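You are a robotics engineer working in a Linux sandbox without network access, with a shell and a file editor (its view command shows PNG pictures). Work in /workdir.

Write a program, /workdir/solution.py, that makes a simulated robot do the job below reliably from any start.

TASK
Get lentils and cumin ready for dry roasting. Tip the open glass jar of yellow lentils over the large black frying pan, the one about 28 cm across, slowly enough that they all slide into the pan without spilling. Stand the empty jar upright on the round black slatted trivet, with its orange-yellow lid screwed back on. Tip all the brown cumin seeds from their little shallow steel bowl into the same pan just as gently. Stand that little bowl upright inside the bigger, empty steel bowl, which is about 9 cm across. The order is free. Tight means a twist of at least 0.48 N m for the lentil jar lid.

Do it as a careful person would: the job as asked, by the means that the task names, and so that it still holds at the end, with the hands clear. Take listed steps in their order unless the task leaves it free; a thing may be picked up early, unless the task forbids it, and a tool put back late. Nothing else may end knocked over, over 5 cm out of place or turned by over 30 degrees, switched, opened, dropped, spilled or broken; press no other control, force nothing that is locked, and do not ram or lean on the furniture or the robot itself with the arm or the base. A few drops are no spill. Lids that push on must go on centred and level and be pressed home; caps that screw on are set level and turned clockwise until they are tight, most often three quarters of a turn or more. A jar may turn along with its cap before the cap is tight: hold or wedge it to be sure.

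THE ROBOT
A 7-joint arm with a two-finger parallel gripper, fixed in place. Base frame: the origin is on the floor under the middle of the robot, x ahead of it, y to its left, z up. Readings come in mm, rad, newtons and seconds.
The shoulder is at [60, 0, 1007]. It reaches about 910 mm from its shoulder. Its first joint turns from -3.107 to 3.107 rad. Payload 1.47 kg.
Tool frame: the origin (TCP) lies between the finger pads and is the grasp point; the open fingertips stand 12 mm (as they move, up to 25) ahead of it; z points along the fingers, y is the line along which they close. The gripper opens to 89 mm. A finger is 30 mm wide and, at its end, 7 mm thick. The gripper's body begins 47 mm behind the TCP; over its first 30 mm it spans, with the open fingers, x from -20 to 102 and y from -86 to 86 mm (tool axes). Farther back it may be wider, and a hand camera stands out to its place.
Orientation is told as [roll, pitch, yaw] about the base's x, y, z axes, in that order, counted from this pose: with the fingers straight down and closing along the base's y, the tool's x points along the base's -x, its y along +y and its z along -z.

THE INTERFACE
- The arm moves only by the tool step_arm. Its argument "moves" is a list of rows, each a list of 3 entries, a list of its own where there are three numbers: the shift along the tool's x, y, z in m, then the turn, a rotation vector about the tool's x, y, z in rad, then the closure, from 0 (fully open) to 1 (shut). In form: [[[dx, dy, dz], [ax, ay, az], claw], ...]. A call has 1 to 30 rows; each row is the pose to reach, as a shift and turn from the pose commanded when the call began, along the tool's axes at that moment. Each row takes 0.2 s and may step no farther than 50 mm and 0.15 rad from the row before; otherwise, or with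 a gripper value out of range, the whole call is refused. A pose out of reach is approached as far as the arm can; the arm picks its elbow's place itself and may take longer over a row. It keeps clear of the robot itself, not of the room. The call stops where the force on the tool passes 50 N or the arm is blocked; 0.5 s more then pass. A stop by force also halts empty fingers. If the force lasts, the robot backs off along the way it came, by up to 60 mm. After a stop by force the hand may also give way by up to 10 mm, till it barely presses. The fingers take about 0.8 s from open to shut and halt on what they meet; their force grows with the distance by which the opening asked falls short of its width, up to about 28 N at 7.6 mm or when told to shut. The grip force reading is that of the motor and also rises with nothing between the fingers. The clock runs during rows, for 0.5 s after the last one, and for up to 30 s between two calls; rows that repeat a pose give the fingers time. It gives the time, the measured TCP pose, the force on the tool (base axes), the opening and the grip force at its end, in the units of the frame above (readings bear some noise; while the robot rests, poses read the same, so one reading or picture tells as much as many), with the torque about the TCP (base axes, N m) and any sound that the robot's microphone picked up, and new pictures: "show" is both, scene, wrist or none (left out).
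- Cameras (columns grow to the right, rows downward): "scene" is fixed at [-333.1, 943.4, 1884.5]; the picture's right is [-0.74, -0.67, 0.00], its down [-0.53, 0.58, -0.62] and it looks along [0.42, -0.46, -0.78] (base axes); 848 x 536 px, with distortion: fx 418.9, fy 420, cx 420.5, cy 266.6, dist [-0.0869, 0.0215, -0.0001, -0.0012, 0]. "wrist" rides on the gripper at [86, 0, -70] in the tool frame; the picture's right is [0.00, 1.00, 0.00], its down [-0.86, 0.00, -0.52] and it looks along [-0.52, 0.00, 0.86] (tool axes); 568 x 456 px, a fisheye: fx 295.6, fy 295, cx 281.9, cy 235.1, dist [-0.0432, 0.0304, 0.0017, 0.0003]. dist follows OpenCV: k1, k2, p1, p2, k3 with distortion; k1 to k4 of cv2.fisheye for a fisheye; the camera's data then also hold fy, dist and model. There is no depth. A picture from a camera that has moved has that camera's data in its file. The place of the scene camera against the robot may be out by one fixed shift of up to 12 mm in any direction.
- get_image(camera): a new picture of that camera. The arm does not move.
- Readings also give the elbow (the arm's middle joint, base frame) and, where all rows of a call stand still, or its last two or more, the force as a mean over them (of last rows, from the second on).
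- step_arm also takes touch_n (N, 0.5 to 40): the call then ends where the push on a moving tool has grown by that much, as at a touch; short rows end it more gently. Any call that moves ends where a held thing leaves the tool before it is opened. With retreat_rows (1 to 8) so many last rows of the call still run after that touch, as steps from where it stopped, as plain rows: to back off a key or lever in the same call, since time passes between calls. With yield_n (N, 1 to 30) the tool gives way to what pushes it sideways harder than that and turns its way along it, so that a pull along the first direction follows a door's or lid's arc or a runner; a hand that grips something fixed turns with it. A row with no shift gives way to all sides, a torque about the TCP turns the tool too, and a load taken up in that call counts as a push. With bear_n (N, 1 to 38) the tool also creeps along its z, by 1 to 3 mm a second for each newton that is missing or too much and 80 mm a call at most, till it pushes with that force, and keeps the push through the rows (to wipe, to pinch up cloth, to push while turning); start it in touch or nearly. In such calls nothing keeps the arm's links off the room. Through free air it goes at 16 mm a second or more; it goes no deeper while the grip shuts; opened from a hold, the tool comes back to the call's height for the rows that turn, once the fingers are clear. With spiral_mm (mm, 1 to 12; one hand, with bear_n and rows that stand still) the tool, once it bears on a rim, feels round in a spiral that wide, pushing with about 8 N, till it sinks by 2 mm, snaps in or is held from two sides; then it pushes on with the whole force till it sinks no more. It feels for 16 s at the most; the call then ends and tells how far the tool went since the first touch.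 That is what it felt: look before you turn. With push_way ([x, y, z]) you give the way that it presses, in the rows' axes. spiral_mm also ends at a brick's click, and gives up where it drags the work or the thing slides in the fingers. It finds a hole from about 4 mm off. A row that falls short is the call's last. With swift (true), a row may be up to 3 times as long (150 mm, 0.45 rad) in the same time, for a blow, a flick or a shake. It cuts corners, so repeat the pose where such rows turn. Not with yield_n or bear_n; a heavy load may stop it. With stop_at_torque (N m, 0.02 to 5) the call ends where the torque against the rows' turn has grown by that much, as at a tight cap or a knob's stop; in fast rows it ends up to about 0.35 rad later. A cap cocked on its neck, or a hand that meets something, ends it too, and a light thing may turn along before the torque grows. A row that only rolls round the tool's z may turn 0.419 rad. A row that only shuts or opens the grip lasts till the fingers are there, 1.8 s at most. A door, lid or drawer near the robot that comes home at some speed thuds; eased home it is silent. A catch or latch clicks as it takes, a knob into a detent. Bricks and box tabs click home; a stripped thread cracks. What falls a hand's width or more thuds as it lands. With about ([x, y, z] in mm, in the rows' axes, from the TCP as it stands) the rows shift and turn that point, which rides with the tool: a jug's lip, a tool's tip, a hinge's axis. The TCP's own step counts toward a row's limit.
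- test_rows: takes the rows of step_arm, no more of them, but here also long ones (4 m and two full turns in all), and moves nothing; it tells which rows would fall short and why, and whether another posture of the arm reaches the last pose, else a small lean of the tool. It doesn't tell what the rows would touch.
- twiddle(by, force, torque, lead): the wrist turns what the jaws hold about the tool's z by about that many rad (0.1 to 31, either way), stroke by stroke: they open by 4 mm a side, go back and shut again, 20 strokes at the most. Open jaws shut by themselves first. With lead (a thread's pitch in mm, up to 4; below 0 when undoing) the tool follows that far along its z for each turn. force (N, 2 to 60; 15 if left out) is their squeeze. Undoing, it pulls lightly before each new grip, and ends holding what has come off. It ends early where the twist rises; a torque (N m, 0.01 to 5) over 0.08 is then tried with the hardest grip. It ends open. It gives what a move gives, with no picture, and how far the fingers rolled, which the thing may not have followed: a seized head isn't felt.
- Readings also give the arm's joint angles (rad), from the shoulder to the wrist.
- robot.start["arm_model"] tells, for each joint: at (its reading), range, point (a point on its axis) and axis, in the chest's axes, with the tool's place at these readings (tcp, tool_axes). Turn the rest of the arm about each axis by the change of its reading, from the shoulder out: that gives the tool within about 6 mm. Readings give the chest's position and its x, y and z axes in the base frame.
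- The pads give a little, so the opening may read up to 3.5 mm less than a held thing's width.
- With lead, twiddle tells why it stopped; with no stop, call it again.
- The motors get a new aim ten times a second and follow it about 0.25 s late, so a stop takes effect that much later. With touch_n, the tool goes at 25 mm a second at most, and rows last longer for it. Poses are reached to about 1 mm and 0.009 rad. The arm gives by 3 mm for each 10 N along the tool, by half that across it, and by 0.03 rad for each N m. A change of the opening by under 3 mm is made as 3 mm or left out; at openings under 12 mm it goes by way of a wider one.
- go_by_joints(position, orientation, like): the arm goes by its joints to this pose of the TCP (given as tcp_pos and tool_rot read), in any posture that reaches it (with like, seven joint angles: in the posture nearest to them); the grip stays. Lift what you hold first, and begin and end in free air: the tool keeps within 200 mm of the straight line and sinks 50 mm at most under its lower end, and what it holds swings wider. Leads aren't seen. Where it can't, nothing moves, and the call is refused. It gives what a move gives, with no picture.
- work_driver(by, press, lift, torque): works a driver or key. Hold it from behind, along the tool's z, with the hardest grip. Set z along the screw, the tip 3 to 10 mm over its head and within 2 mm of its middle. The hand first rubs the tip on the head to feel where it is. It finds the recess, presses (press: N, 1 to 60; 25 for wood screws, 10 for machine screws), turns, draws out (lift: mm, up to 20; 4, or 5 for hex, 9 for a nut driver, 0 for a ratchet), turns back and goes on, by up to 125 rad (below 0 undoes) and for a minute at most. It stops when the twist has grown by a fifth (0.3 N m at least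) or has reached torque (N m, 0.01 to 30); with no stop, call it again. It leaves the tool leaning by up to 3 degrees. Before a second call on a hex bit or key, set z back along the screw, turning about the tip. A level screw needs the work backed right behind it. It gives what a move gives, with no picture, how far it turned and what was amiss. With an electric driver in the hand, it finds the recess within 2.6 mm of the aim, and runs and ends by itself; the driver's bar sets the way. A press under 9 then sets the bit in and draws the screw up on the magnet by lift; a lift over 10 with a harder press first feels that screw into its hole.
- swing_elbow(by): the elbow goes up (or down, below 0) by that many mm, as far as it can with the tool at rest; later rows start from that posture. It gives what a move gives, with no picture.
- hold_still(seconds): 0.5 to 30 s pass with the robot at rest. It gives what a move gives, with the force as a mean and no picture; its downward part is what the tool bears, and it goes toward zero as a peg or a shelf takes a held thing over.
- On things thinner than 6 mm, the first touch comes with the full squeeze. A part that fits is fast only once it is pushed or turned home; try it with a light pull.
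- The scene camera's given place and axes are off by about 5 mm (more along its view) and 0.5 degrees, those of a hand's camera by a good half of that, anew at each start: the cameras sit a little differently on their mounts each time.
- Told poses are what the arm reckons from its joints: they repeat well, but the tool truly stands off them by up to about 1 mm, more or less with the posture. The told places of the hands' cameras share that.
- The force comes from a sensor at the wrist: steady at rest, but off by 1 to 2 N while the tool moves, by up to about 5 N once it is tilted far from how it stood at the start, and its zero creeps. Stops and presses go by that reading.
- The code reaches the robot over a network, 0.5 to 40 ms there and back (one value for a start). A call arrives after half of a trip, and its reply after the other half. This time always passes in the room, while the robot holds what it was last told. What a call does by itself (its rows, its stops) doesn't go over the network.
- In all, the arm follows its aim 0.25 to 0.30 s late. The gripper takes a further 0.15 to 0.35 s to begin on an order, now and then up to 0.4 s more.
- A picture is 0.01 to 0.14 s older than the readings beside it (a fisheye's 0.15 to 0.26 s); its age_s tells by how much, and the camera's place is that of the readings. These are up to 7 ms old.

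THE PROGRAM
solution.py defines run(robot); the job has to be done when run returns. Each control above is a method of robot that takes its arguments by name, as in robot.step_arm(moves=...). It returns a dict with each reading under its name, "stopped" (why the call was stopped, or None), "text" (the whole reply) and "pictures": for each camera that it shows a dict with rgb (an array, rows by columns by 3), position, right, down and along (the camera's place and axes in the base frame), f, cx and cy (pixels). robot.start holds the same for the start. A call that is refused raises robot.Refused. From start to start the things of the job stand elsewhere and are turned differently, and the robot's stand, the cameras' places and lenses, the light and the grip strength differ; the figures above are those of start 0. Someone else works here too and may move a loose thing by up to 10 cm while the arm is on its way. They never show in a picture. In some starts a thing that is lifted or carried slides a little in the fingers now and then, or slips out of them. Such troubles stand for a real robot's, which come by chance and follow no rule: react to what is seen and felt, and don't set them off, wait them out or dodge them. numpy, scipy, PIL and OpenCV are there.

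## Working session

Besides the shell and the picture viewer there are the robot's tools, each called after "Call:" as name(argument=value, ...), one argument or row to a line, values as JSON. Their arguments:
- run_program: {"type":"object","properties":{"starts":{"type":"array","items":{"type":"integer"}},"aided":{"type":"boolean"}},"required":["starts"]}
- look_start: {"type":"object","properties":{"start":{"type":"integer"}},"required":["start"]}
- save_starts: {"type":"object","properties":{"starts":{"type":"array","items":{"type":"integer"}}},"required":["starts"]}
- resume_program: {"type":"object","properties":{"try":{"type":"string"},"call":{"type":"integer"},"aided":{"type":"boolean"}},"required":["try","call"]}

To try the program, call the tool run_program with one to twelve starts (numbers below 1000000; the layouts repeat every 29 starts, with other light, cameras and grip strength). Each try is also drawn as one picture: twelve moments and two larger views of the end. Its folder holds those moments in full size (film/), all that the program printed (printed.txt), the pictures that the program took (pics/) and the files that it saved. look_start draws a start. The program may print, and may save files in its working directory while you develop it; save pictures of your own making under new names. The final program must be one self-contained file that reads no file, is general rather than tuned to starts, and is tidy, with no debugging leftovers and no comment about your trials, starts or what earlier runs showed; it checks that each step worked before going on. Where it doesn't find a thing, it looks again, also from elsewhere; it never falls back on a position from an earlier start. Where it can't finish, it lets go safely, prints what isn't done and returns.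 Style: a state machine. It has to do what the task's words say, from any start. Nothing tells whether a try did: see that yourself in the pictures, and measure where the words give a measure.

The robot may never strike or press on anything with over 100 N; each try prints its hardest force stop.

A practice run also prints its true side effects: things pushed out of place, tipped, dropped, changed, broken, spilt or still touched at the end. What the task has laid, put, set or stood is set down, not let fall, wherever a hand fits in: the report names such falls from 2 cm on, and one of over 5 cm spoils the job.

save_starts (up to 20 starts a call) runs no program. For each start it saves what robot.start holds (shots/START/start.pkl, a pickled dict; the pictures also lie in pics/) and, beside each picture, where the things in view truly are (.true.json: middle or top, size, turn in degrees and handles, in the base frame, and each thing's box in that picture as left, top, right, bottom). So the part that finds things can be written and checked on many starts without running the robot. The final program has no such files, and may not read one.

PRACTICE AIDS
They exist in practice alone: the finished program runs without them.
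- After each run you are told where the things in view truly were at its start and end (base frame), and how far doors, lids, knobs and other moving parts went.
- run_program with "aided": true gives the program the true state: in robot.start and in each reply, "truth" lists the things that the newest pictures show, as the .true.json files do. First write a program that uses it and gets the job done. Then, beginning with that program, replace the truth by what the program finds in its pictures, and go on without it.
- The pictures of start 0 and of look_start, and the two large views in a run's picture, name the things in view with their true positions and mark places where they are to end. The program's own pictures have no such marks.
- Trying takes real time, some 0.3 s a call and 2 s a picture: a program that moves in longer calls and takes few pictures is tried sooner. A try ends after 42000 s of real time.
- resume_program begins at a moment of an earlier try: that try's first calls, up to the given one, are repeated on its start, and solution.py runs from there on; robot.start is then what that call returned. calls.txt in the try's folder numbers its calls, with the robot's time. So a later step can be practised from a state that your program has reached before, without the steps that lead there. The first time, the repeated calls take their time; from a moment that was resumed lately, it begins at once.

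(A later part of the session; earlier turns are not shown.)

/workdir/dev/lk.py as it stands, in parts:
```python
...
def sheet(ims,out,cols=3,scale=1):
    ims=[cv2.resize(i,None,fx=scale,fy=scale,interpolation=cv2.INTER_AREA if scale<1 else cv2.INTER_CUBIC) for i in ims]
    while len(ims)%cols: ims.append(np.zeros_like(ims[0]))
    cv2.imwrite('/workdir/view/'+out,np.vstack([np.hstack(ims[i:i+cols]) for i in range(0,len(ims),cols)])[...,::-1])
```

Call:
run_program(
  starts=[200,201,202,203,204,205,206,207,208,209],
)

```text
start 200: the program ran to its end; ended at 414 s after 211 calls; force stops 0; side effects: none; picture: runs/048_start200/film.png
truly, at the start (base frame, mm): lentil jar middle [404.0, 390.0, 976.0], turned -109.0 degrees; frying pan middle [-62.0, 769.0, 958.0], turned 135.0 degrees; trivet middle [629.0, 64.0, 924.0], turned -28.0 degrees; cumin bowl middle [311.0, 499.0, 926.0], turned 53.0 degrees; steel serving bowl middle [102.0, 488.0, 935.0], turned 96.0 degrees; lentil jar lid middle [262.0, 403.0, 922.0], turned -45.0 degrees
truly, at the end (base frame, mm): lentil jar middle [629.0, 63.0, 994.0], turned 171.0 degrees; frying pan middle [-62.0, 769.0, 958.0], turned 135.0 degrees; trivet middle [629.0, 64.0, 924.0], turned -28.0 degrees; cumin bowl middle [100.0, 488.0, 930.0], turned 70.0 degrees; steel serving bowl middle [102.0, 488.0, 935.0], turned 96.0 degrees; lentil jar lid middle [629.0, 63.0, 1052.0], turned -51.0 degrees
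truly, parts that move: top right drawer unit pan drawer slides from 0 (shut) to 475 (open) mm: 0 at the start, 0 to 0 on the way, 0 at the end; front right knob turns from 0 (shut) to 180 (open) degrees: 0 at the start, 0 to 0 on the way, 0 at the end; front right coil turns from 0 (shut) to 100 (open) degrees: -0 at the start, -0 to -0 on the way, -0 at the end; back right knob turns from 0 (shut) to 180 (open) degrees: 0 at the start, 0 to 0 on the way, 0 at the end; back left knob turns from 0 (shut) to 180 (open) degrees: 0 at the start, 0 to 0 on the way, 0 at the end
The lid took 0.62 N m.
The job is done.

start 201: the program ran to its end; ended at 428 s after 215 calls; force stops 0; side effects: none; picture: runs/048_start201/film.png
truly, at the start (base frame, mm): lentil jar middle [378.0, 474.0, 976.0], turned -54.0 degrees; frying pan middle [-62.0, 769.0, 958.0], turned 135.0 degrees; trivet middle [636.0, 94.0, 924.0], turned 57.0 degrees; cumin bowl middle [230.0, 586.0, 926.0], turned 44.0 degrees; steel serving bowl middle [111.0, 483.0, 935.0], turned -142.0 degrees; lentil jar lid middle [262.0, 403.0, 922.0], turned -45.0 degrees
truly, at the end (base frame, mm): lentil jar middle [636.0, 94.0, 994.0], turned -171.0 degrees; frying pan middle [-62.0, 769.0, 958.0], turned 135.0 degrees; trivet middle [636.0, 94.0, 924.0], turned 57.0 degrees; cumin bowl middle [111.0, 483.0, 930.0], turned 63.0 degrees; steel serving bowl middle [111.0, 483.0, 935.0], turned -142.0 degrees; lentil jar lid middle [636.0, 94.0, 1052.0], turned 102.0 degrees; salt cup middle [635.0, 406.0, 937.0], turned -45.0 degrees
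truly, parts that move: top right drawer unit pan drawer slides from 0 (shut) to 475 (open) mm: 0 at the start, 0 to 0 on the way, 0 at the end; front right knob turns from 0 (shut) to 180 (open) degrees: 0 at the start, 0 to 0 on the way, 0 at the end; front right coil turns from 0 (shut) to 100 (open) degrees: -0 at the start, -0 to -0 on the way, -0 at the end; back right knob turns from 0 (shut) to 180 (open) degrees: 0 at the start, 0 to 0 on the way, 0 at the end; back left knob turns from 0 (shut) to 180 (open) degrees: 0 at the start, 0 to 0 on the way, 0 at the end
The lid took 0.62 N m.
The job is done.

start 202: the program ran to its end; ended at 572 s after 335 calls; force stops 0; side effects: cumin bowl was dropped, not set down; picture: runs/048_start202/film.png
truly, at the start (base frame, mm): lentil jar middle [320.0, 230.0, 976.0], turned -44.0 degrees; frying pan middle [-62.0, 698.0, 958.0], turned 135.0 degrees; trivet middle [587.0, 44.0, 924.0], turned 150.0 degrees; cumin bowl middle [286.0, 468.0, 926.0], turned -140.0 degrees; steel serving bowl middle [189.0, 408.0, 935.0], turned -64.0 degrees; lentil jar lid middle [261.0, 332.0, 922.0], turned -45.0 degrees; garam masala cup middle [579.0, 366.0, 937.0], turned -45.0 degrees; ground coriander cup middle [576.0, 430.0, 937.0], turned -45.0 degrees; measuring teaspoon middle [453.0, 494.0, 917.0], turned -107.0 degrees; salt cup middle [635.0, 336.0, 937.0], turned -45.0 degrees; quarter teaspoon middle [411.0, 523.0, 916.0], turned -113.0 degrees; spare spice cup middle [633.0, 400.0, 937.0], turned -45.0 degrees; round spice box middle [633.0, 400.0, 943.0], turned -45.0 degrees; peppercorns cup middle [630.0, 464.0, 937.0], turned -45.0 degrees; turmeric cup middle [689.0, 370.0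, 937.0], turned -45.0 degrees
truly, at the end (base frame, mm): lentil jar middle [587.0, 45.0, 994.0], turned -132.0 degrees; frying pan middle [-62.0, 698.0, 958.0], turned 135.0 degrees; trivet middle [587.0, 44.0, 924.0], turned 150.0 degrees; cumin bowl middle [252.0, 459.0, 926.0], turned -136.0 degrees; steel serving bowl middle [188.0, 408.0, 935.0], turned -64.0 degrees; dried chilli middle [288.0, 597.0, 922.0], turned -31.0 degrees; quarter teaspoon middle [411.0, 523.0, 916.0], turned -113.0 degrees; dried chilli middle [331.0, 627.0, 922.0], turned 73.0 degrees; chilli plate middle [300.0, 633.0, 923.0], turned -45.0 degrees; dried chilli middle [300.0, 646.0, 923.0], turned -149.0 degrees; dried chilli middle [278.0, 663.0, 922.0], turned 35.0 degrees; measuring teaspoon middle [453.0, 494.0, 917.0], turned -107.0 degrees; hing pot middle [438.0, 686.0, 943.0], turned -37.0 degrees; hing pot lid middle [483.0, 658.0, 921.0], turned -45.0 degrees; ground coriander cup middle [576.0, 430.0, 937.0], turned -45.0 degrees; garam masala cup middle [579.0, 366.0, 937.0], turned -45.0 degrees
truly, parts that move: top right drawer unit pan drawer slides from 0 (shut) to 475 (open) mm: 0 at the start, 0 to 0 on the way, 0 at the end; front right knob turns from 0 (shut) to 180 (open) degrees: 0 at the start, 0 to 0 on the way, 0 at the end; front right coil turns from 0 (shut) to 100 (open) degrees: -0 at the start, -0 to -0 on the way, -0 at the end; back right knob turns from 0 (shut) to 180 (open) degrees: 0 at the start, 0 to 0 on the way, 0 at the end; back left knob turns from 0 (shut) to 180 (open) degrees: 0 at the start, 0 to 0 on the way, 0 at the end
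The lid took 0.62 N m.
nest_bowl: the little bowl found nothing to stand on
nest_bowl: the little bowl was moved
nest_bowl: the little bowl was moved
nest_bowl: the little bowl was moved
nest_bowl: the little bowl was moved
nest_bowl: the little bowl was moved
nest_bowl: the little bowl was moved
nest_bowl: the little bowl was moved
Not done: the little bowl in the steel bowl.

start 203: the program ran to its end; ended at 412 s after 209 calls; force stops 0; side effects: none; picture: runs/048_start203/film.png
truly, at the start (base frame, mm): lentil jar middle [518.0, 303.0, 976.0], turned 55.0 degrees; frying pan middle [9.0, 699.0, 958.0], turned 135.0 degrees; trivet middle [660.0, 101.0, 924.0], turned 138.0 degrees; cumin bowl middle [337.0, 467.0, 926.0], turned -135.0 degrees; steel serving bowl middle [191.0, 390.0, 935.0], turned 42.0 degrees; lentil jar lid middle [332.0, 332.0, 922.0], turned -45.0 degrees
truly, at the end (base frame, mm): lentil jar middle [660.0, 102.0, 994.0], turned -31.0 degrees; frying pan middle [9.0, 699.0, 958.0], turned 135.0 degrees; trivet middle [660.0, 101.0, 924.0], turned 138.0 degrees; cumin bowl middle [191.0, 391.0, 930.0], turned -124.0 degrees; steel serving bowl middle [191.0, 390.0, 935.0], turned 42.0 degrees; lentil jar lid middle [660.0, 102.0, 1052.0], turned -67.0 degrees; salt cup middle [706.0, 336.0, 937.0], turned -45.0 degrees; garam masala cup middle [649.0, 365.0, 937.0], turned -45.0 degrees; turmeric cup middle [760.0, 370.0, 937.0], turned -45.0 degrees; spare spice cup middle [704.0, 400.0, 937.0], turned -45.0 degrees; round spice box middle [704.0, 400.0, 943.0], turned -45.0 degrees; ground coriander cup middle [647.0, 429.0, 937.0], turned -45.0 degrees
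truly, parts that move: top right drawer unit pan drawer slides from 0 (shut) to 475 (open) mm: 0 at the start, 0 to 0 on the way, 0 at the end; front right knob turns from 0 (shut) to 180 (open) degrees: 0 at the start, 0 to 0 on the way, 0 at the end; front right coil turns from 0 (shut) to 100 (open) degrees: -0 at the start, -0 to -0 on the way, -0 at the end; back right knob turns from 0 (shut) to 180 (open) degrees: 0 at the start, 0 to 0 on the way, 0 at the end; back left knob turns from 0 (shut) to 180 (open) degrees: 0 at the start, 0 to 0 on the way, 0 at the end
The lid took 0.62 N m.
The job is done.

start 204: the program ran to its end; ended at 508 s after 261 calls; force stops 0; side effects: none; picture: runs/048_start204/film.png
truly, at the start (base frame, mm): lentil jar middle [405.0, -38.0, 976.0], turned -168.0 degrees; frying pan middle [500.0, 588.0, 958.0], turned 90.0 degrees; trivet middle [507.0, -329.0, 924.0], turned 40.0 degrees; cumin bowl middle [512.0, -30.0, 926.0], turned -145.0 degrees; steel serving bowl middle [457.0, 210.0, 935.0], turned 105.0 degrees; lentil jar lid middle [470.0, 100.0, 922.0], turned -90.0 degrees; dried chilli middle [676.0, 268.0, 922.0], turned -76.0 degrees
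truly, at the end (base frame, mm): lentil jar middle [508.0, -330.0, 994.0], turned 100.0 degrees; frying pan middle [499.0, 602.0, 958.0], turned 87.0 degrees; trivet middle [507.0, -329.0, 924.0], turned 40.0 degrees; cumin bowl middle [456.0, 210.0, 930.0], turned -107.0 degrees; steel serving bowl middle [457.0, 210.0, 935.0], turned 105.0 degrees; lentil jar lid middle [508.0, -330.0, 1052.0], turned -155.0 degrees; salt cup middle [736.0, -162.0, 937.0], turned -90.0 degrees; garam masala cup middle [718.0, -101.0, 937.0], turned -90.0 degrees
truly, parts that move: top right drawer unit pan drawer slides from 0 (shut) to 475 (open) mm: 0 at the start, 0 to 0 on the way, 0 at the end; front right knob turns from 0 (shut) to 180 (open) degrees: 0 at the start, 0 to 0 on the way, 0 at the end; front right coil turns from 0 (shut) to 100 (open) degrees: -0 at the start, -0 to -0 on the way, -0 at the end; back right knob turns from 0 (shut) to 180 (open) degrees: 0 at the start, 0 to 0 on the way, 0 at the end; back left knob turns from 0 (shut) to 180 (open) degrees: 0 at the start, 0 to 0 on the way, 0 at the end
empty_jar: the arm did not get there: stopped in row 5: the held thing left the tool; the commanded pose is now the measured one
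The lid took 0.62 N m.
empty_bowl: the arm did not get there: stopped in row 30: the held thing left the tool; the commanded pose is now the measured one
The job is done.

start 205: the program ran to its end; ended at 479 s after 244 calls; force stops 0; side effects: none; picture: runs/048_start205/film.png
truly, at the start (base frame, mm): lentil jar middle [567.0, 352.0, 976.0], turned -28.0 degrees; frying pan middle [8.0, 769.0, 958.0], turned 135.0 degrees; trivet middle [704.0, 108.0, 924.0], turned 105.0 degrees; cumin bowl middle [412.0, 480.0, 926.0], turned -37.0 degrees; steel serving bowl middle [232.0, 474.0, 935.0], turned 163.0 degrees
truly, at the end (base frame, mm): lentil jar middle [704.0, 107.0, 994.0], turned -114.0 degrees; frying pan middle [8.0, 769.0, 958.0], turned 135.0 degrees; trivet middle [704.0, 108.0, 924.0], turned 105.0 degrees; cumin bowl middle [232.0, 473.0, 930.0], turned -34.0 degrees; steel serving bowl middle [232.0, 474.0, 935.0], turned 163.0 degrees; lentil jar lid middle [704.0, 107.0, 1052.0], turned 11.0 degrees; salt cup middle [706.0, 407.0, 937.0], turned -45.0 degrees; garam masala cup middle [649.0, 436.0, 937.0], turned -45.0 degrees
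truly, parts that move: front right knob turns from 0 (shut) to 180 (open) degrees: 0 at the start, 0 to 0 on the way, 0 at the end; front right coil turns from 0 (shut) to 100 (open) degrees: -0 at the start, -0 to -0 on the way, -0 at the end; back right knob turns from 0 (shut) to 180 (open) degrees: 0 at the start, 0 to 0 on the way, 0 at the end; back left knob turns from 0 (shut) to 180 (open) degrees: 0 at the start, 0 to 0 on the way, 0 at the end
The lid took 0.61 N m.
nest_bowl: the little bowl found nothing to stand on
The job is done.

start 206: the program ran to its end; ended at 467 s after 252 calls; force stops 0; side effects: none; picture: runs/048_start206/film.png
truly, at the start (base frame, mm): lentil jar middle [377.0, 359.0, 976.0], turned -60.0 degrees; frying pan middle [-62.0, 698.0, 958.0], turned 135.0 degrees; trivet middle [597.0, 99.0, 924.0], turned -107.0 degrees; cumin bowl middle [228.0, 534.0, 926.0], turned 49.0 degrees; steel serving bowl middle [120.0, 419.0, 935.0], turned 73.0 degrees; lentil jar lid middle [261.0, 332.0, 922.0], turned -45.0 degrees; dried chilli middle [288.0, 597.0, 922.0], turned -31.0 degrees
truly, at the end (base frame, mm): lentil jar middle [598.0, 98.0, 994.0], turned -152.0 degrees; frying pan middle [-62.0, 698.0, 958.0], turned 135.0 degrees; trivet middle [597.0, 99.0, 924.0], turned -107.0 degrees; cumin bowl middle [120.0, 418.0, 930.0], turned 67.0 degrees; steel serving bowl middle [120.0, 419.0, 935.0], turned 73.0 degrees; lentil jar lid middle [598.0, 98.0, 1052.0], turned -162.0 degrees; salt cup middle [635.0, 336.0, 937.0], turned -45.0 degrees; garam masala cup middle [579.0, 366.0, 937.0], turned -45.0 degrees; turmeric cup middle [689.0, 370.0, 937.0], turned -45.0 degrees; spare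 spice cup middle [633.0, 400.0, 937.0], turned -45.0 degrees; round spice box middle [633.0, 400.0, 943.0], turned -45.0 degrees; ground coriander cup middle [576.0, 430.0, 937.0], turned -45.0 degrees
truly, parts that move: top right drawer unit pan drawer slides from 0 (shut) to 475 (open) mm: 0 at the start, 0 to 0 on the way, 0 at the end; front right knob turns from 0 (shut) to 180 (open) degrees: 0 at the start, 0 to 0 on the way, 0 at the end; front right coil turns from 0 (shut) to 100 (open) degrees: -0 at the start, -0 to -0 on the way, -0 at the end; back right knob turns from 0 (shut) to 180 (open) degrees: 0 at the start, 0 to 0 on the way, 0 at the end; back left knob turns from 0 (shut) to 180 (open) degrees: 0 at the start, 0 to 0 on the way, 0 at the end
The lid took 0.62 N m.
nest_bowl: the little bowl does not hang on the fingers
The job is done.

start 207: the program ran to its end; ended at 447 s after 235 calls; force stops 0; side effects: none; picture: runs/048_start207/film.png
truly, at the start (base frame, mm): lentil jar middle [412.0, 263.0, 976.0], turned -49.0 degrees; frying pan middle [-27.0, 734.0, 958.0], turned 135.0 degrees; trivet middle [570.0, 164.0, 924.0], turned -125.0 degrees; cumin bowl middle [350.0, 453.0, 926.0], turned -154.0 degrees; steel serving bowl middle [175.0, 437.0, 935.0], turned 74.0 degrees; lentil jar lid middle [297.0, 368.0, 922.0], turned -45.0 degrees
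truly, at the end (base frame, mm): lentil jar middle [570.0, 164.0, 994.0], turned -115.0 degrees; frying pan middle [-27.0, 734.0, 958.0], turned 135.0 degrees; trivet middle [570.0, 164.0, 924.0], turned -125.0 degrees; cumin bowl middle [173.0, 436.0, 930.0], turned -146.0 degrees; steel serving bowl middle [175.0, 437.0, 935.0], turned 74.0 degrees; lentil jar lid middle [570.0, 164.0, 1052.0], turned -99.0 degrees; salt cup middle [671.0, 371.0, 937.0], turned -45.0 degrees; garam masala cup middle [614.0, 401.0, 937.0], turned -45.0 degrees; spare spice cup middle [668.0, 435.0, 937.0], turned -45.0 degrees; round spice box middle [668.0, 435.0, 943.0], turned -45.0 degrees; turmeric cup middle [725.0, 405.0, 937.0], turned -45.0 degrees; ground coriander cup middle [611.0, 465.0, 937.0], turned -45.0 degrees
truly, parts that move: top right drawer unit pan drawer slides from 0 (shut) to 475 (open) mm: 0 at the start, 0 to 0 on the way, 0 at the end; front right knob turns from 0 (shut) to 180 (open) degrees: 0 at the start, 0 to 0 on the way, 0 at the end; front right coil turns from 0 (shut) to 100 (open) degrees: -0 at the start, -0 to -0 on the way, -0 at the end; back right knob turns from 0 (shut) to 180 (open) degrees: 0 at the start, 0 to 0 on the way, 0 at the end; back left knob turns from 0 (shut) to 180 (open) degrees: 0 at the start, 0 to 0 on the way, 0 at the end
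The lid took 0.62 N m.
The job is done.

start 208: the program ran to its end; ended at 423 s after 212 calls; force stops 0; side effects: none; picture: runs/048_start208/film.png
truly, at the start (base frame, mm): lentil jar middle [470.0, 391.0, 976.0], turned 64.0 degrees; frying pan middle [9.0, 769.0, 958.0], turned 135.0 degrees; trivet middle [677.0, 132.0, 924.0], turned -107.0 degrees; cumin bowl middle [395.0, 474.0, 926.0], turned 96.0 degrees; steel serving bowl middle [291.0, 567.0, 935.0], turned 127.0 degrees; lentil jar lid middle [332.0, 403.0, 922.0], turned -45.0 degrees
truly, at the end (base frame, mm): lentil jar middle [676.0, 133.0, 994.0], turned -23.0 degrees; frying pan middle [9.0, 769.0, 958.0], turned 135.0 degrees; trivet middle [677.0, 132.0, 924.0], turned -107.0 degrees; cumin bowl middle [290.0, 567.0, 930.0], turned 112.0 degrees; steel serving bowl middle [291.0, 567.0, 935.0], turned 127.0 degrees; lentil jar lid middle [676.0, 133.0, 1052.0], turned 163.0 degrees; salt cup middle [706.0, 406.0, 937.0], turned -45.0 degrees; garam masala cup middle [649.0, 436.0, 937.0], turned -45.0 degrees; turmeric cup middle [760.0, 440.0, 937.0], turned -45.0 degrees
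truly, parts that move: top right drawer unit pan drawer slides from 0 (shut) to 475 (open) mm: 0 at the start, 0 to 0 on the way, 0 at the end; front right knob turns from 0 (shut) to 180 (open) degrees: 0 at the start, 0 to 0 on the way, 0 at the end; front right coil turns from 0 (shut) to 100 (open) degrees: -0 at the start, -0 to -0 on the way, -0 at the end; back right knob turns from 0 (shut) to 180 (open) degrees: 0 at the start, 0 to 0 on the way, 0 at the end; back left knob turns from 0 (shut) to 180 (open) degrees: 0 at the start, 0 to 0 on the way, 0 at the end
The lid took 0.62 N m.
The job is done.

start 209: the program ran to its end; ended at 481 s after 261 calls; force stops 0; side effects: none; picture: runs/048_start209/film.png
truly, at the start (base frame, mm): lentil jar middle [402.0, 274.0, 976.0], turned 153.0 degrees; frying pan middle [8.0, 769.0, 958.0], turned 135.0 degrees; trivet middle [677.0, 84.0, 924.0], turned 172.0 degrees; cumin bowl middle [398.0, 526.0, 926.0], turned -81.0 degrees; steel serving bowl middle [210.0, 504.0, 935.0], turned 94.0 degrees; lentil jar lid middle [332.0, 403.0, 922.0], turned -45.0 degrees
truly, at the end (base frame, mm): lentil jar middle [678.0, 83.0, 994.0], turned 60.0 degrees; frying pan middle [8.0, 769.0, 958.0], turned 135.0 degrees; trivet middle [677.0, 84.0, 924.0], turned 172.0 degrees; cumin bowl middle [210.0, 504.0, 930.0], turned -61.0 degrees; steel serving bowl middle [210.0, 504.0, 935.0], turned 94.0 degrees; lentil jar lid middle [678.0, 83.0, 1052.0], turned -99.0 degrees; salt cup middle [706.0, 407.0, 937.0], turned -45.0 degrees
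truly, parts that move: top right drawer unit pan drawer slides from 0 (shut) to 475 (open) mm: 0 at the start, 0 to 0 on the way, 0 at the end; front right knob turns from 0 (shut) to 180 (open) degrees: 0 at the start, 0 to 0 on the way, 0 at the end; front right coil turns from 0 (shut) to 100 (open) degrees: -0 at the start, -0 to -0 on the way, -0 at the end; back right knob turns from 0 (shut) to 180 (open) degrees: 0 at the start, 0 to 0 on the way, 0 at the end; back left knob turns from 0 (shut) to 180 (open) degrees: 0 at the start, 0 to 0 on the way, 0 at the end
The lid took 0.62 N m.
stand_jar: the arm did not get there: stopped in row 6: the held thing left the tool; the commanded pose is now the measured one
The job is done.
```

View /workdir/runs/048_start202/film.png

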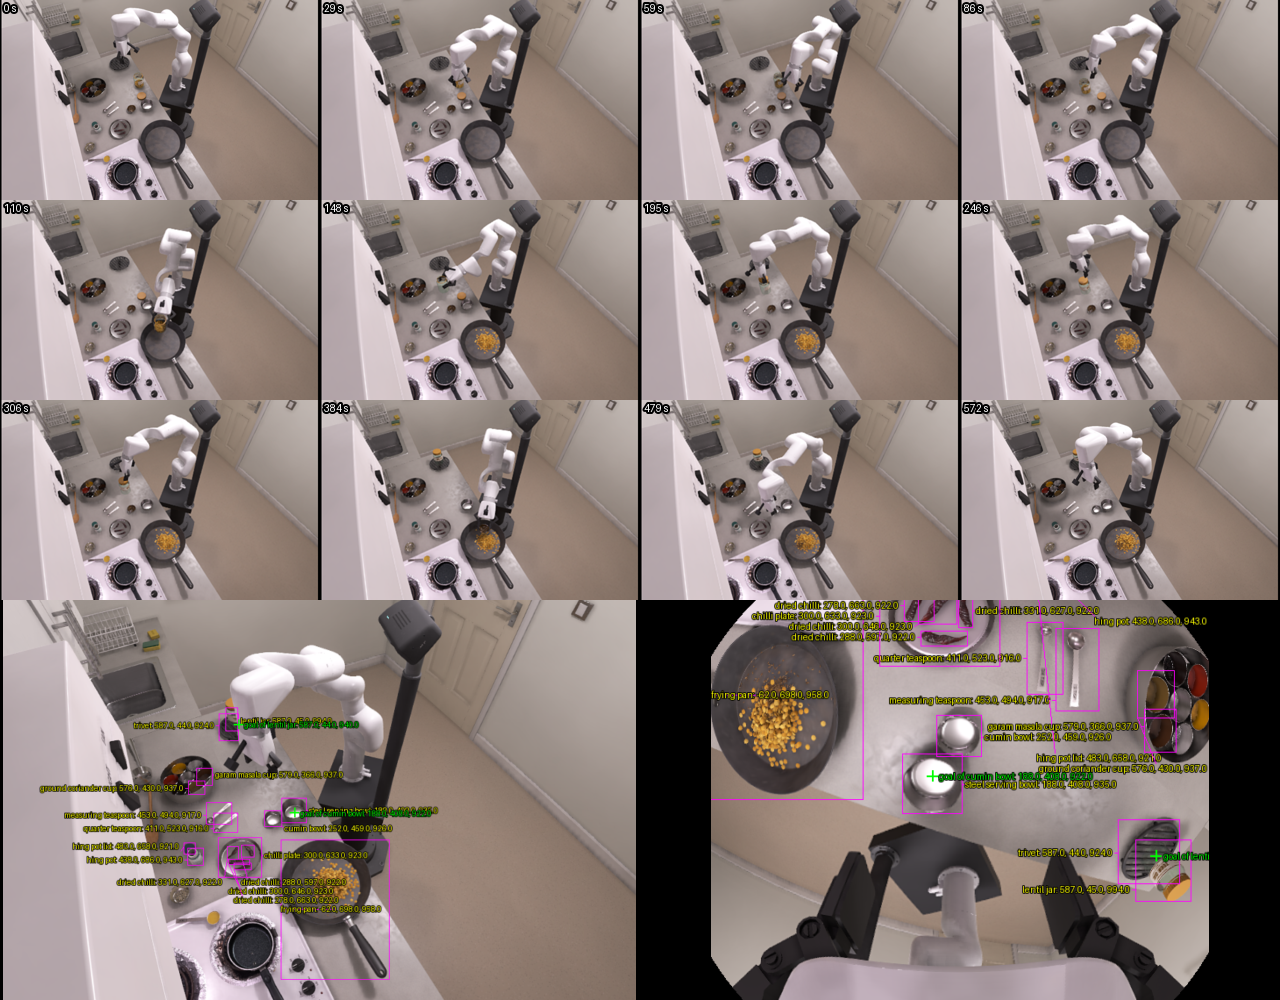

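```bash
cd /workdir && cat dev/lk.py; ls runs/048_start202/pics | grep png | tr '\n' ' '; tail -150 runs/048_start202/calls.txt | tr '\n' ';' | sed 's/ s step_arm//g; s/ s get_image/ IMG/g'
```

```text
import sys,pickle,importlib.util,numpy as np,cv2
sys.path.insert(0,'/workdir/dev')
import main as M
def looks(run):
    return pickle.load(open(f'/workdir/runs/{run}/looks.pkl','rb'))
def view(l):
    p=dict(l['pic']); p['rgb']=cv2.imdecode(p['png'],1)
    v=M.View(p,l['tcp'],l['axes'],l['gap'],l['mount'])
    if l['load'] is not None: v.hide(l['tcp']+l['load']@l['axes'].T)
    return v
def get(run,n): return [l for l in looks(run) if l['n']==n][0]
def draw(v,circles=(),mask=True):
    im=v.picture['rgb'].copy()
    if mask:
        cs,_=cv2.findContours(v.clear.copy(),cv2.RETR_LIST,cv2.CHAIN_APPROX_NONE); cv2.drawContours(im,cs,-1,(0,255,255),1)
    for k,pl,col in circles:
        for x,y in v.pixels(M.rings(pl,k.base+k.rim_height,k.rim))[0][::2]: cv2.circle(im,(int(round(x)),int(round(y))),1,col,-1)
    return im
def sheet(ims,out,cols=3,scale=1):
    ims=[cv2.resize(i,None,fx=scale,fy=scale,interpolation=cv2.INTER_AREA if scale<1 else cv2.INTER_CUBIC) for i in ims]
    while len(ims)%cols: ims.append(np.zeros_like(ims[0]))
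    cv2.imwrite('/workdir/view/'+out,np.vstack([np.hstack(ims[i:i+cols]) for i in range(0,len(ims),cols)])[...,::-1])
000_scene.png 000_wrist.png 004_wrist.png 006_wrist.png 009_wrist.png 011_wrist.png 014_wrist.png 016_wrist.png 019_wrist.png 023_wrist.png 026_wrist.png 028_wrist.png 031_wrist.png 033_wrist.png 036_wrist.png 038_wrist.png 040_wrist.png 059_wrist.png 065_wrist.png 077_wrist.png 102_wrist.png 104_wrist.png 106_wrist.png 110_wrist.png 115_wrist.png 120_wrist.png 122_wrist.png 131_wrist.png 140_wrist.png 162_wrist.png 165_wrist.png 184_wrist.png 186_wrist.png 188_wrist.png 196_wrist.png 202_wrist.png 207_wrist.png 208_wrist.png 210_wrist.png 213_wrist.png 231_wrist.png 236_wrist.png 245_wrist.png 268_wrist.png 270_wrist.png 272_wrist.png 275_wrist.png 282_wrist.png 285_wrist.png 305_wrist.png 307_wrist.png 309_wrist.png 312_wrist.png 318_wrist.png 320_wrist.png 323_wrist.png 328_wrist.png 330_wrist.png 333_wrist.png 338_wrist.png 340_wrist.png 344_wrist.png 349_wrist.png 351_wrist.png 354_wrist.png 359_wrist.png 361_wrist.png 364_wrist.png 369_wrist.png 372_wrist.png 375_wrist.png 186 350.6;187 351.7;188 354.2;189 355.3;190 356.5;191 358.6;192 359.8;193 361.3;194 363.1;195 363.1 IMG;196 364.3;197 366.0 s go_by_joints;198 367.4;199 369.3;200 369.4 IMG;201 370.5;202 373.7;203 375.9;204 377.1;205 379.7;206 384.2;207 387.0;208 387.0 IMG;209 389.0;210 393.3;211 399.9;212 406.4;213 409.6;214 415.1;215 417.5;216 422.5;217 423.8;218 425.0;219 427.4;220 428.5;221 429.6;222 430.8;223 432.1;224 434.3;225 435.4;226 437.4;227 439.1 s go_by_joints;228 440.5;229 440.5 IMG;230 442.5;231 442.6 IMG;232 444.6;233 444.6 IMG;234 446.4;235 448.2;236 448.2 IMG;237 449.8;238 453.1;239 454.5;240 455.6;241 457.2;242 457.2 IMG;243 458.8;244 461.6;245 461.6 IMG;246 462.8;247 463.9;248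 467.3;249 469.6;250 470.8;251 471.7;252 474.5;253 475.6;254 476.8;255 478.8;256 479.9;257 482.1;258 483.2;259 484.0;260 485.1;261 488.6;262 490.4;263 492.6;264 492.6 IMG;265 494.6;266 494.6 IMG;267 496.1;268 496.1 IMG;269 497.9;270 499.7;271 499.7 IMG;272 500.5;273 502.8;274 503.6;275 505.6;276 505.6 IMG;277 507.2;278 507.3 IMG;279 509.1;280 510.9;281 510.9 IMG;282 511.7;283 514.0;284 514.8;285 516.7;286 516.8 IMG;287 518.4;288 518.4 IMG;289 520.2;290 522.0;291 522.0 IMG;292 522.8;293 525.0;294 525.7;295 527.6;296 527.7 IMG;297 529.3;298 529.3 IMG;299 531.1;300 532.9;301 532.9 IMG;302 533.7;303 536.0;304 536.8;305 538.7;306 538.8 IMG;307 540.4;308 540.4 IMG;309 542.2;310 544.0;311 544.0 IMG;312 544.8;313 547.0;314 547.7;315 549.7;316 549.7 IMG;317 551.3;318 551.4 IMG;319 553.2;320 554.9;321 555.0 IMG;322 555.7;323 558.1;324 558.8;325 560.8;326 560.8 IMG;327 562.4;328 562.5 IMG;329 564.3;330 566.0;331 566.1 IMG;332 566.9;333 569.2;334 569.9;335 572.0;
```

```bash
cd /workdir && cat > dev/ps.py <<'E'
# ps.py RUN n n n ... : sheet of the program's pictures
import sys,cv2,numpy as np,glob
sys.path.insert(0,'/workdir/dev')
from lk import sheet
ims=[]
for n in sys.argv[2:]:
    im=cv2.imread(f'/workdir/runs/{sys.argv[1]}/pics/{int(n):03d}_wrist.png')[...,::-1].copy()
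    cv2.putText(im,n,(250,440),0,1,(255,0,0),2); ims.append(im)
sheet(ims,'a.png',3,0.9)
E
python dev/ps.py 048_start202 270 272 275 282 285 305 307 309 312; cat runs/048_start202/pics/282_wrist.json | head -50 | tr -d '\n '
```

```text
{"position":[311.5,576.8,1047.3],"right":[0.9164,-0.4001,0.003],"down":[-0.344,-0.7837,0.5171],"along":[-0.2046,-0.475,-0.8558],"f":295.6,"cx":281.9,"cy":235.1,"fy":295.0,"dist":[-0.0432,0.0304,0.0017,0.0003],"model":"fisheye","age_s":0.254}
```

View /workdir/view/a.png

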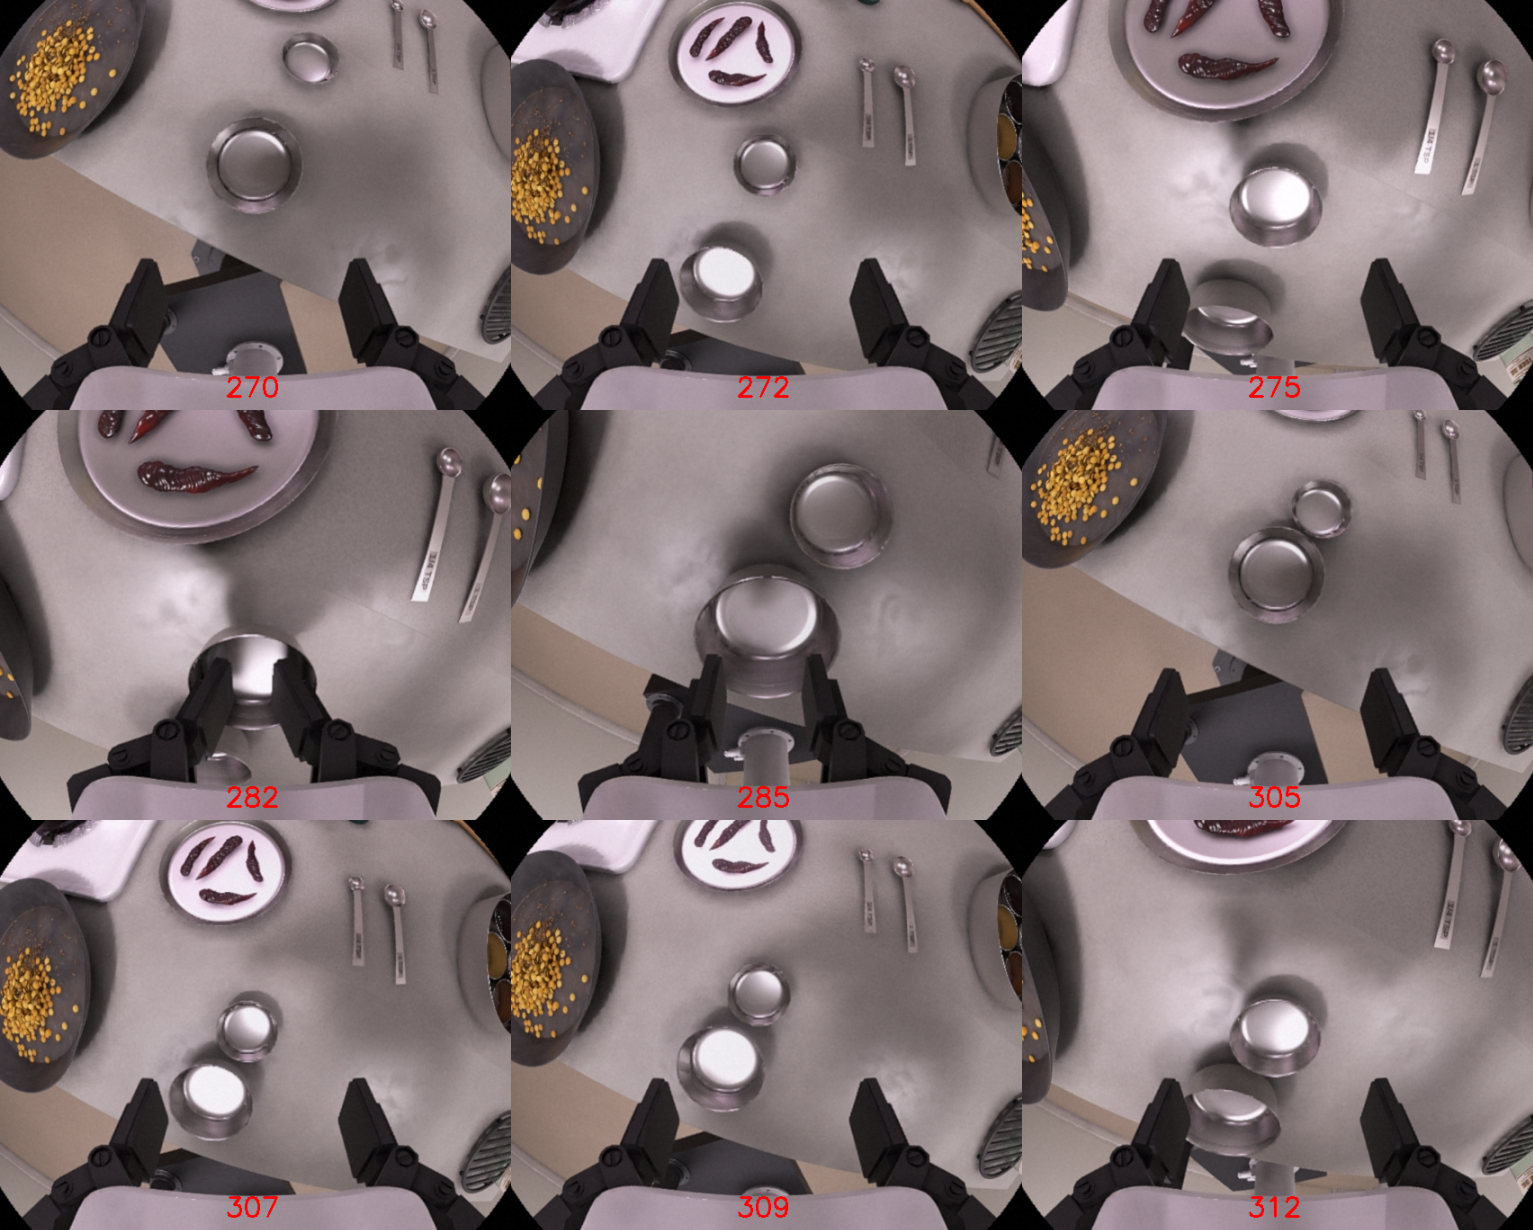

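```bash
cd /workdir && ls -t dev | head -60 | tr '\n' ' '; grep -il "pinch\|wall" dev/*.py; grep -h "nest_bowl/take/nudge" runs/03[5-7]_*/trace.txt runs/042_*/trace.txt | sed -E 's/.*(F\[[^]]*\]) T[^ ]* (g[0-9.]*).*/\2/' | sort | uniq -c | tr '\n' ' '; grep "nest_bowl" runs/042_start20/trace.txt | sed -E 's/q\[[^]]*\]//' | cut -c1-190 | head -40
```

```text
ps.py main.py x22.py x21.py fin.py x20.py ed.py hook.py ev.py main_v1.py x4.py x3.py x2.py x1.py tr.sh t7.py lk.py mk.sh clear.py t6.py t5.py t4.py sight.py data.py t3.py e17.py t2.py t1.py e16.py e15.py arm.py reach.py e14.py e13.py e12.py e11.py e10.py e9.py base.py e8.py e7.py e6.py e5.py e4.py e3.py e2.py e1.py layout.py mont.py dev/e14.py
dev/main.py
dev/main_v1.py
      1 g39.4       3 g39.5       4 g39.6       3 g39.7       1 g39.8       3 g39.9      22 g40.0       2 g40.1      10 g40.3       3 g40.4       8 g40.5       2 g40.7 215 415s nest_bowl/find/inspect/look_down_on/travel/go [197.1, 444.4, 1090.2] F[-0.6, 0.1, -0.1] T0.0 g88.8    | 
216 look nest_bowl/find/inspect/look_down_on/look 
217 417s nest_bowl/find/inspect/look_down_on/travel/go [332.7, 429.6, 1089.8] F[0.0, 0.1, -0.0] T-0.02 g88.8    | 
218 look nest_bowl/find/inspect/look_down_on/look 
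219 419s nest_bowl/take/travel/go [363.7, 477.8, 1090.2] F[-0.2, 0.1, 0.1] T0.0 g88.8    | 
220 420s nest_bowl/take/travel/go [364.2, 479.0, 1010.1] F[-0.1, 0.2, -0.2] T0.01 g88.8    | 
221 look nest_bowl/take/still_at/look 
222 422s nest_bowl/take/set_gap/nudge [364.2, 479.0, 1010.3] F[-0.2, 0.1, -0.0] T0.01 g13.2    | 
223 426s nest_bowl/take/go [364.0, 478.9, 949.4] F[-0.3, -0.1, -0.1] T0.0 g13.2    | 
224 427s nest_bowl/take/set_gap/nudge [364.2, 478.8, 950.2] F[-0.2, -0.1, 0.2] T0.0 g40.5    | cumin [362, 479, 926] y162 t0
225 428s nest_bowl/take/nudge [364.3, 478.7, 950.0] F[-0.2, -0.1, 0.9] T0.0 g40.7    | 
226 430s nest_bowl/lift_to/go [363.9, 478.2, 979.7] F[-0.2, 0.1, -0.1] T0.0 g40.5    | cumin [362, 477, 926] y163 t0
227 look nest_bowl/still_at/look 
239 447s nest_bowl/find/inspect/look_down_on/travel/go [197.4, 444.7, 1090.0] F[-0.5, -0.1, -0.1] T-0.01 g88.3    | 
240 look nest_bowl/find/inspect/look_down_on/look 
241 449s nest_bowl/find/inspect/look_down_on/travel/go [333.5, 430.1, 1090.3] F[0.1, 0.1, -0.1] T0.01 g88.3    | 
242 look nest_bowl/find/inspect/look_down_on/look 
243 451s nest_bowl/take/travel/go [374.5, 469.2, 1089.9] F[-0.1, -0.1, 0.2] T0.01 g88.3    | 
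244 453s nest_bowl/take/travel/go [375.0, 469.5, 1010.0] F[-0.0, 0.1, -0.2] T0.01 g88.3    | 
245 look nest_bowl/take/still_at/look 
246 455s nest_bowl/take/set_gap/nudge [375.0, 469.5, 1010.1] F[-0.1, -0.1, -0.1] T0.01 g12.5    | 
247 458s nest_bowl/take/go [374.7, 469.5, 949.8] F[0.0, 0.0, -0.2] T0.02 g12.5    | 
248 460s nest_bowl/take/set_gap/nudge [374.7, 469.5, 949.6] F[-0.2, -0.0, -0.1] T0.02 g39.6    | 
249 461s nest_bowl/take/nudge [374.7, 469.5, 949.7] F[-0.2, -0.0, -0.2] T0.02 g39.6    | 
250 462s nest_bowl/lift_to/go [374.3, 469.1, 979.9] F[-0.1, -0.1, -0.2] T0.01 g39.6    | cumin [373, 471, 957] y162 t1
251 look nest_bowl/still_at/look 
252 464s nest_bowl/stand_on/carry/lift_to/go [375.2, 469.6, 1005.0] F[-0.2, 0.0, -0.2] T0.01 g39.6    | cumin [374, 471, 982] y162 t1
253 467s nest_bowl/stand_on/carry/go [213.9, 498.4, 1004.8] F[-0.3, -0.1, -0.3] T0.01 g39.6    | cumin [212, 499, 981] y179 t1
254 look nest_bowl/stand_on/still_at/look 
255 468s nest_bowl/stand_on/lower/go [213.9, 497.9, 974.0] F[0.0, 0.1, -0.4] T0.01 g39.6    | cumin [212, 499, 951] y179 t1
256 469s nest_bowl/stand_on/lower/touch_down/nudge [213.8, 497.8, 974.0] F[-0.2, 0.0, -0.2] T0.01 g39.6    | 
257 472s nest_bowl/stand_on/lower/touch_down/nudge [214.0, 498.5, 952.8] F[-0.2, -0.1, 0.7] T0.02 g39.6  STOP:stopped in row 13: the force on the tool changed by as much as was ask  | cumin 
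258 474s nest_bowl/stand_on/lower/touch_down/nudge [214.1, 498.7, 952.7] F[-0.1, 0.1, 2.1] T0.02 g40.0    | 
259 look nest_bowl/stand_on/still_at/look 
260 475s nest_bowl/stand_on/let_go/set_gap/nudge [213.7, 498.1, 951.6] F[-0.1, 0.0, 0.9] T0.01 g12.7    | 
261 477s nest_bowl/stand_on/let_go/go [213.8, 498.4, 1012.4] F[0.0, -0.2, -0.1] T0.01 g12.7    | 
262 479s nest_bowl/stand_on/let_go/set_gap/nudge [213.8, 498.4, 1012.1] F[-0.1, -0.0, -0.2] T0.01 g88.8    | 
263 480s nest_bowl/stands_on/inspect/look_down_on/travel/rise [213.8, 498.0, 1089.2] F[-0.1, 0.2, -0.5] T0.02 g88.8    | 
264 482s nest_bowl/stands_on/inspect/look_down_on/travel/go [197.7, 443.9, 1093.9] F[-0.3, -0.1, -0.0] T-0.01 g88.8    | 
265 look nest_bowl/stands_on/inspect/look_down_on/look 
```

```bash
cd /workdir && for s in 205 206 204; do ls runs/048_start$s/pics | grep png | tr '\n' ' ' | sed 's/_wrist.png//g'; echo; done
```

```text
000_scene.png 000 004 006 009 011 014 016 019 023 026 028 031 033 036 038 044 057 083 085 088 091 097 102 104 127 129 152 154 157 164 170 175 176 178 184 193 214 216 219 222 228 231 249 251 253 256 262 266 273 279 280 282 283 
000_scene.png 000 003 006 008 011 014 016 019 023 026 028 031 033 036 038 044 055 080 082 084 088 094 099 101 110 119 141 144 168 170 172 180 185 191 192 194 199 208 230 232 234 237 243 258 260 263 266 272 275 281 287 288 290 291 
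000_scene.png 000 004 006 009 011 014 016 019 023 026 028 031 033 036 038 041 043 062 068 086 089 091 093 096 098 104 114 136 138 140 144 149 154 156 178 181 203 205 208 217 222 227 228 230 236 246 248 268 270 272 274 277 284 287 292 298 299 302 303 
```

```bash
cd /workdir && cat dev/e14.py | head -70; grep -n -i -B2 -A8 "pinch" dev/main_v1.py | head -80
```

```text
def run(robot):
    a=Arm(robot); a.claw=1-26/89
    c=np.array(truth(a.last)['cumin bowl']['centre']); c[2]=915; az=azim(c); R=tool(az)
    y=R[:,1]
    g=c+y*28+UP*(22-9+24.7)
    a.go(g+UP*30,R,hold=1); a.go(g,mm=6,hold=2,show='wrist'); a.rep('at'); a.tr('cumin bowl'); a.keep('x')
    a.grip(1.); a.rep('pinch'); a.tr('cumin bowl')
    a.go(g+UP*60,mm=10,hold=2,show='wrist'); a.rep('lift'); a.tr('cumin bowl'); a.keep('x')
    off=np.array(truth(a.last)['cumin bowl']['centre'])-a.p; print('off',off, a.R.T@off)
    s=np.array([191,390,915.]); az=azim(s); R=tool(az); y=R[:,1]
    t=s+y*(28-7)
    a.go([t[0],t[1],a.p[2]],R,hold=2,show='wrist'); a.rep('above'); a.tr('cumin bowl','steel serving bowl'); a.keep('x')
    a.go(t+UP*66,mm=8,hold=3,show='wrist'); a.rep('in'); a.tr('cumin bowl','steel serving bowl'); a.keep('x')
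    for z in (60,55,50,46,43,41,39):
        a.go(t+UP*z,mm=2,hold=2); a.rep('z%d'%z); a.tr('cumin bowl','steel serving bowl')
        if F(a)[2]>3: break
    a.grip(1-12/89,show='wrist'); a.rep('rel'); a.tr('cumin bowl','steel serving bowl'); a.keep('x')
    a.go(a.p+UP*80,mm=6,hold=2,show='wrist'); a.rep('lift'); a.tr('cumin bowl','steel serving bowl'); a.keep('lift')
```

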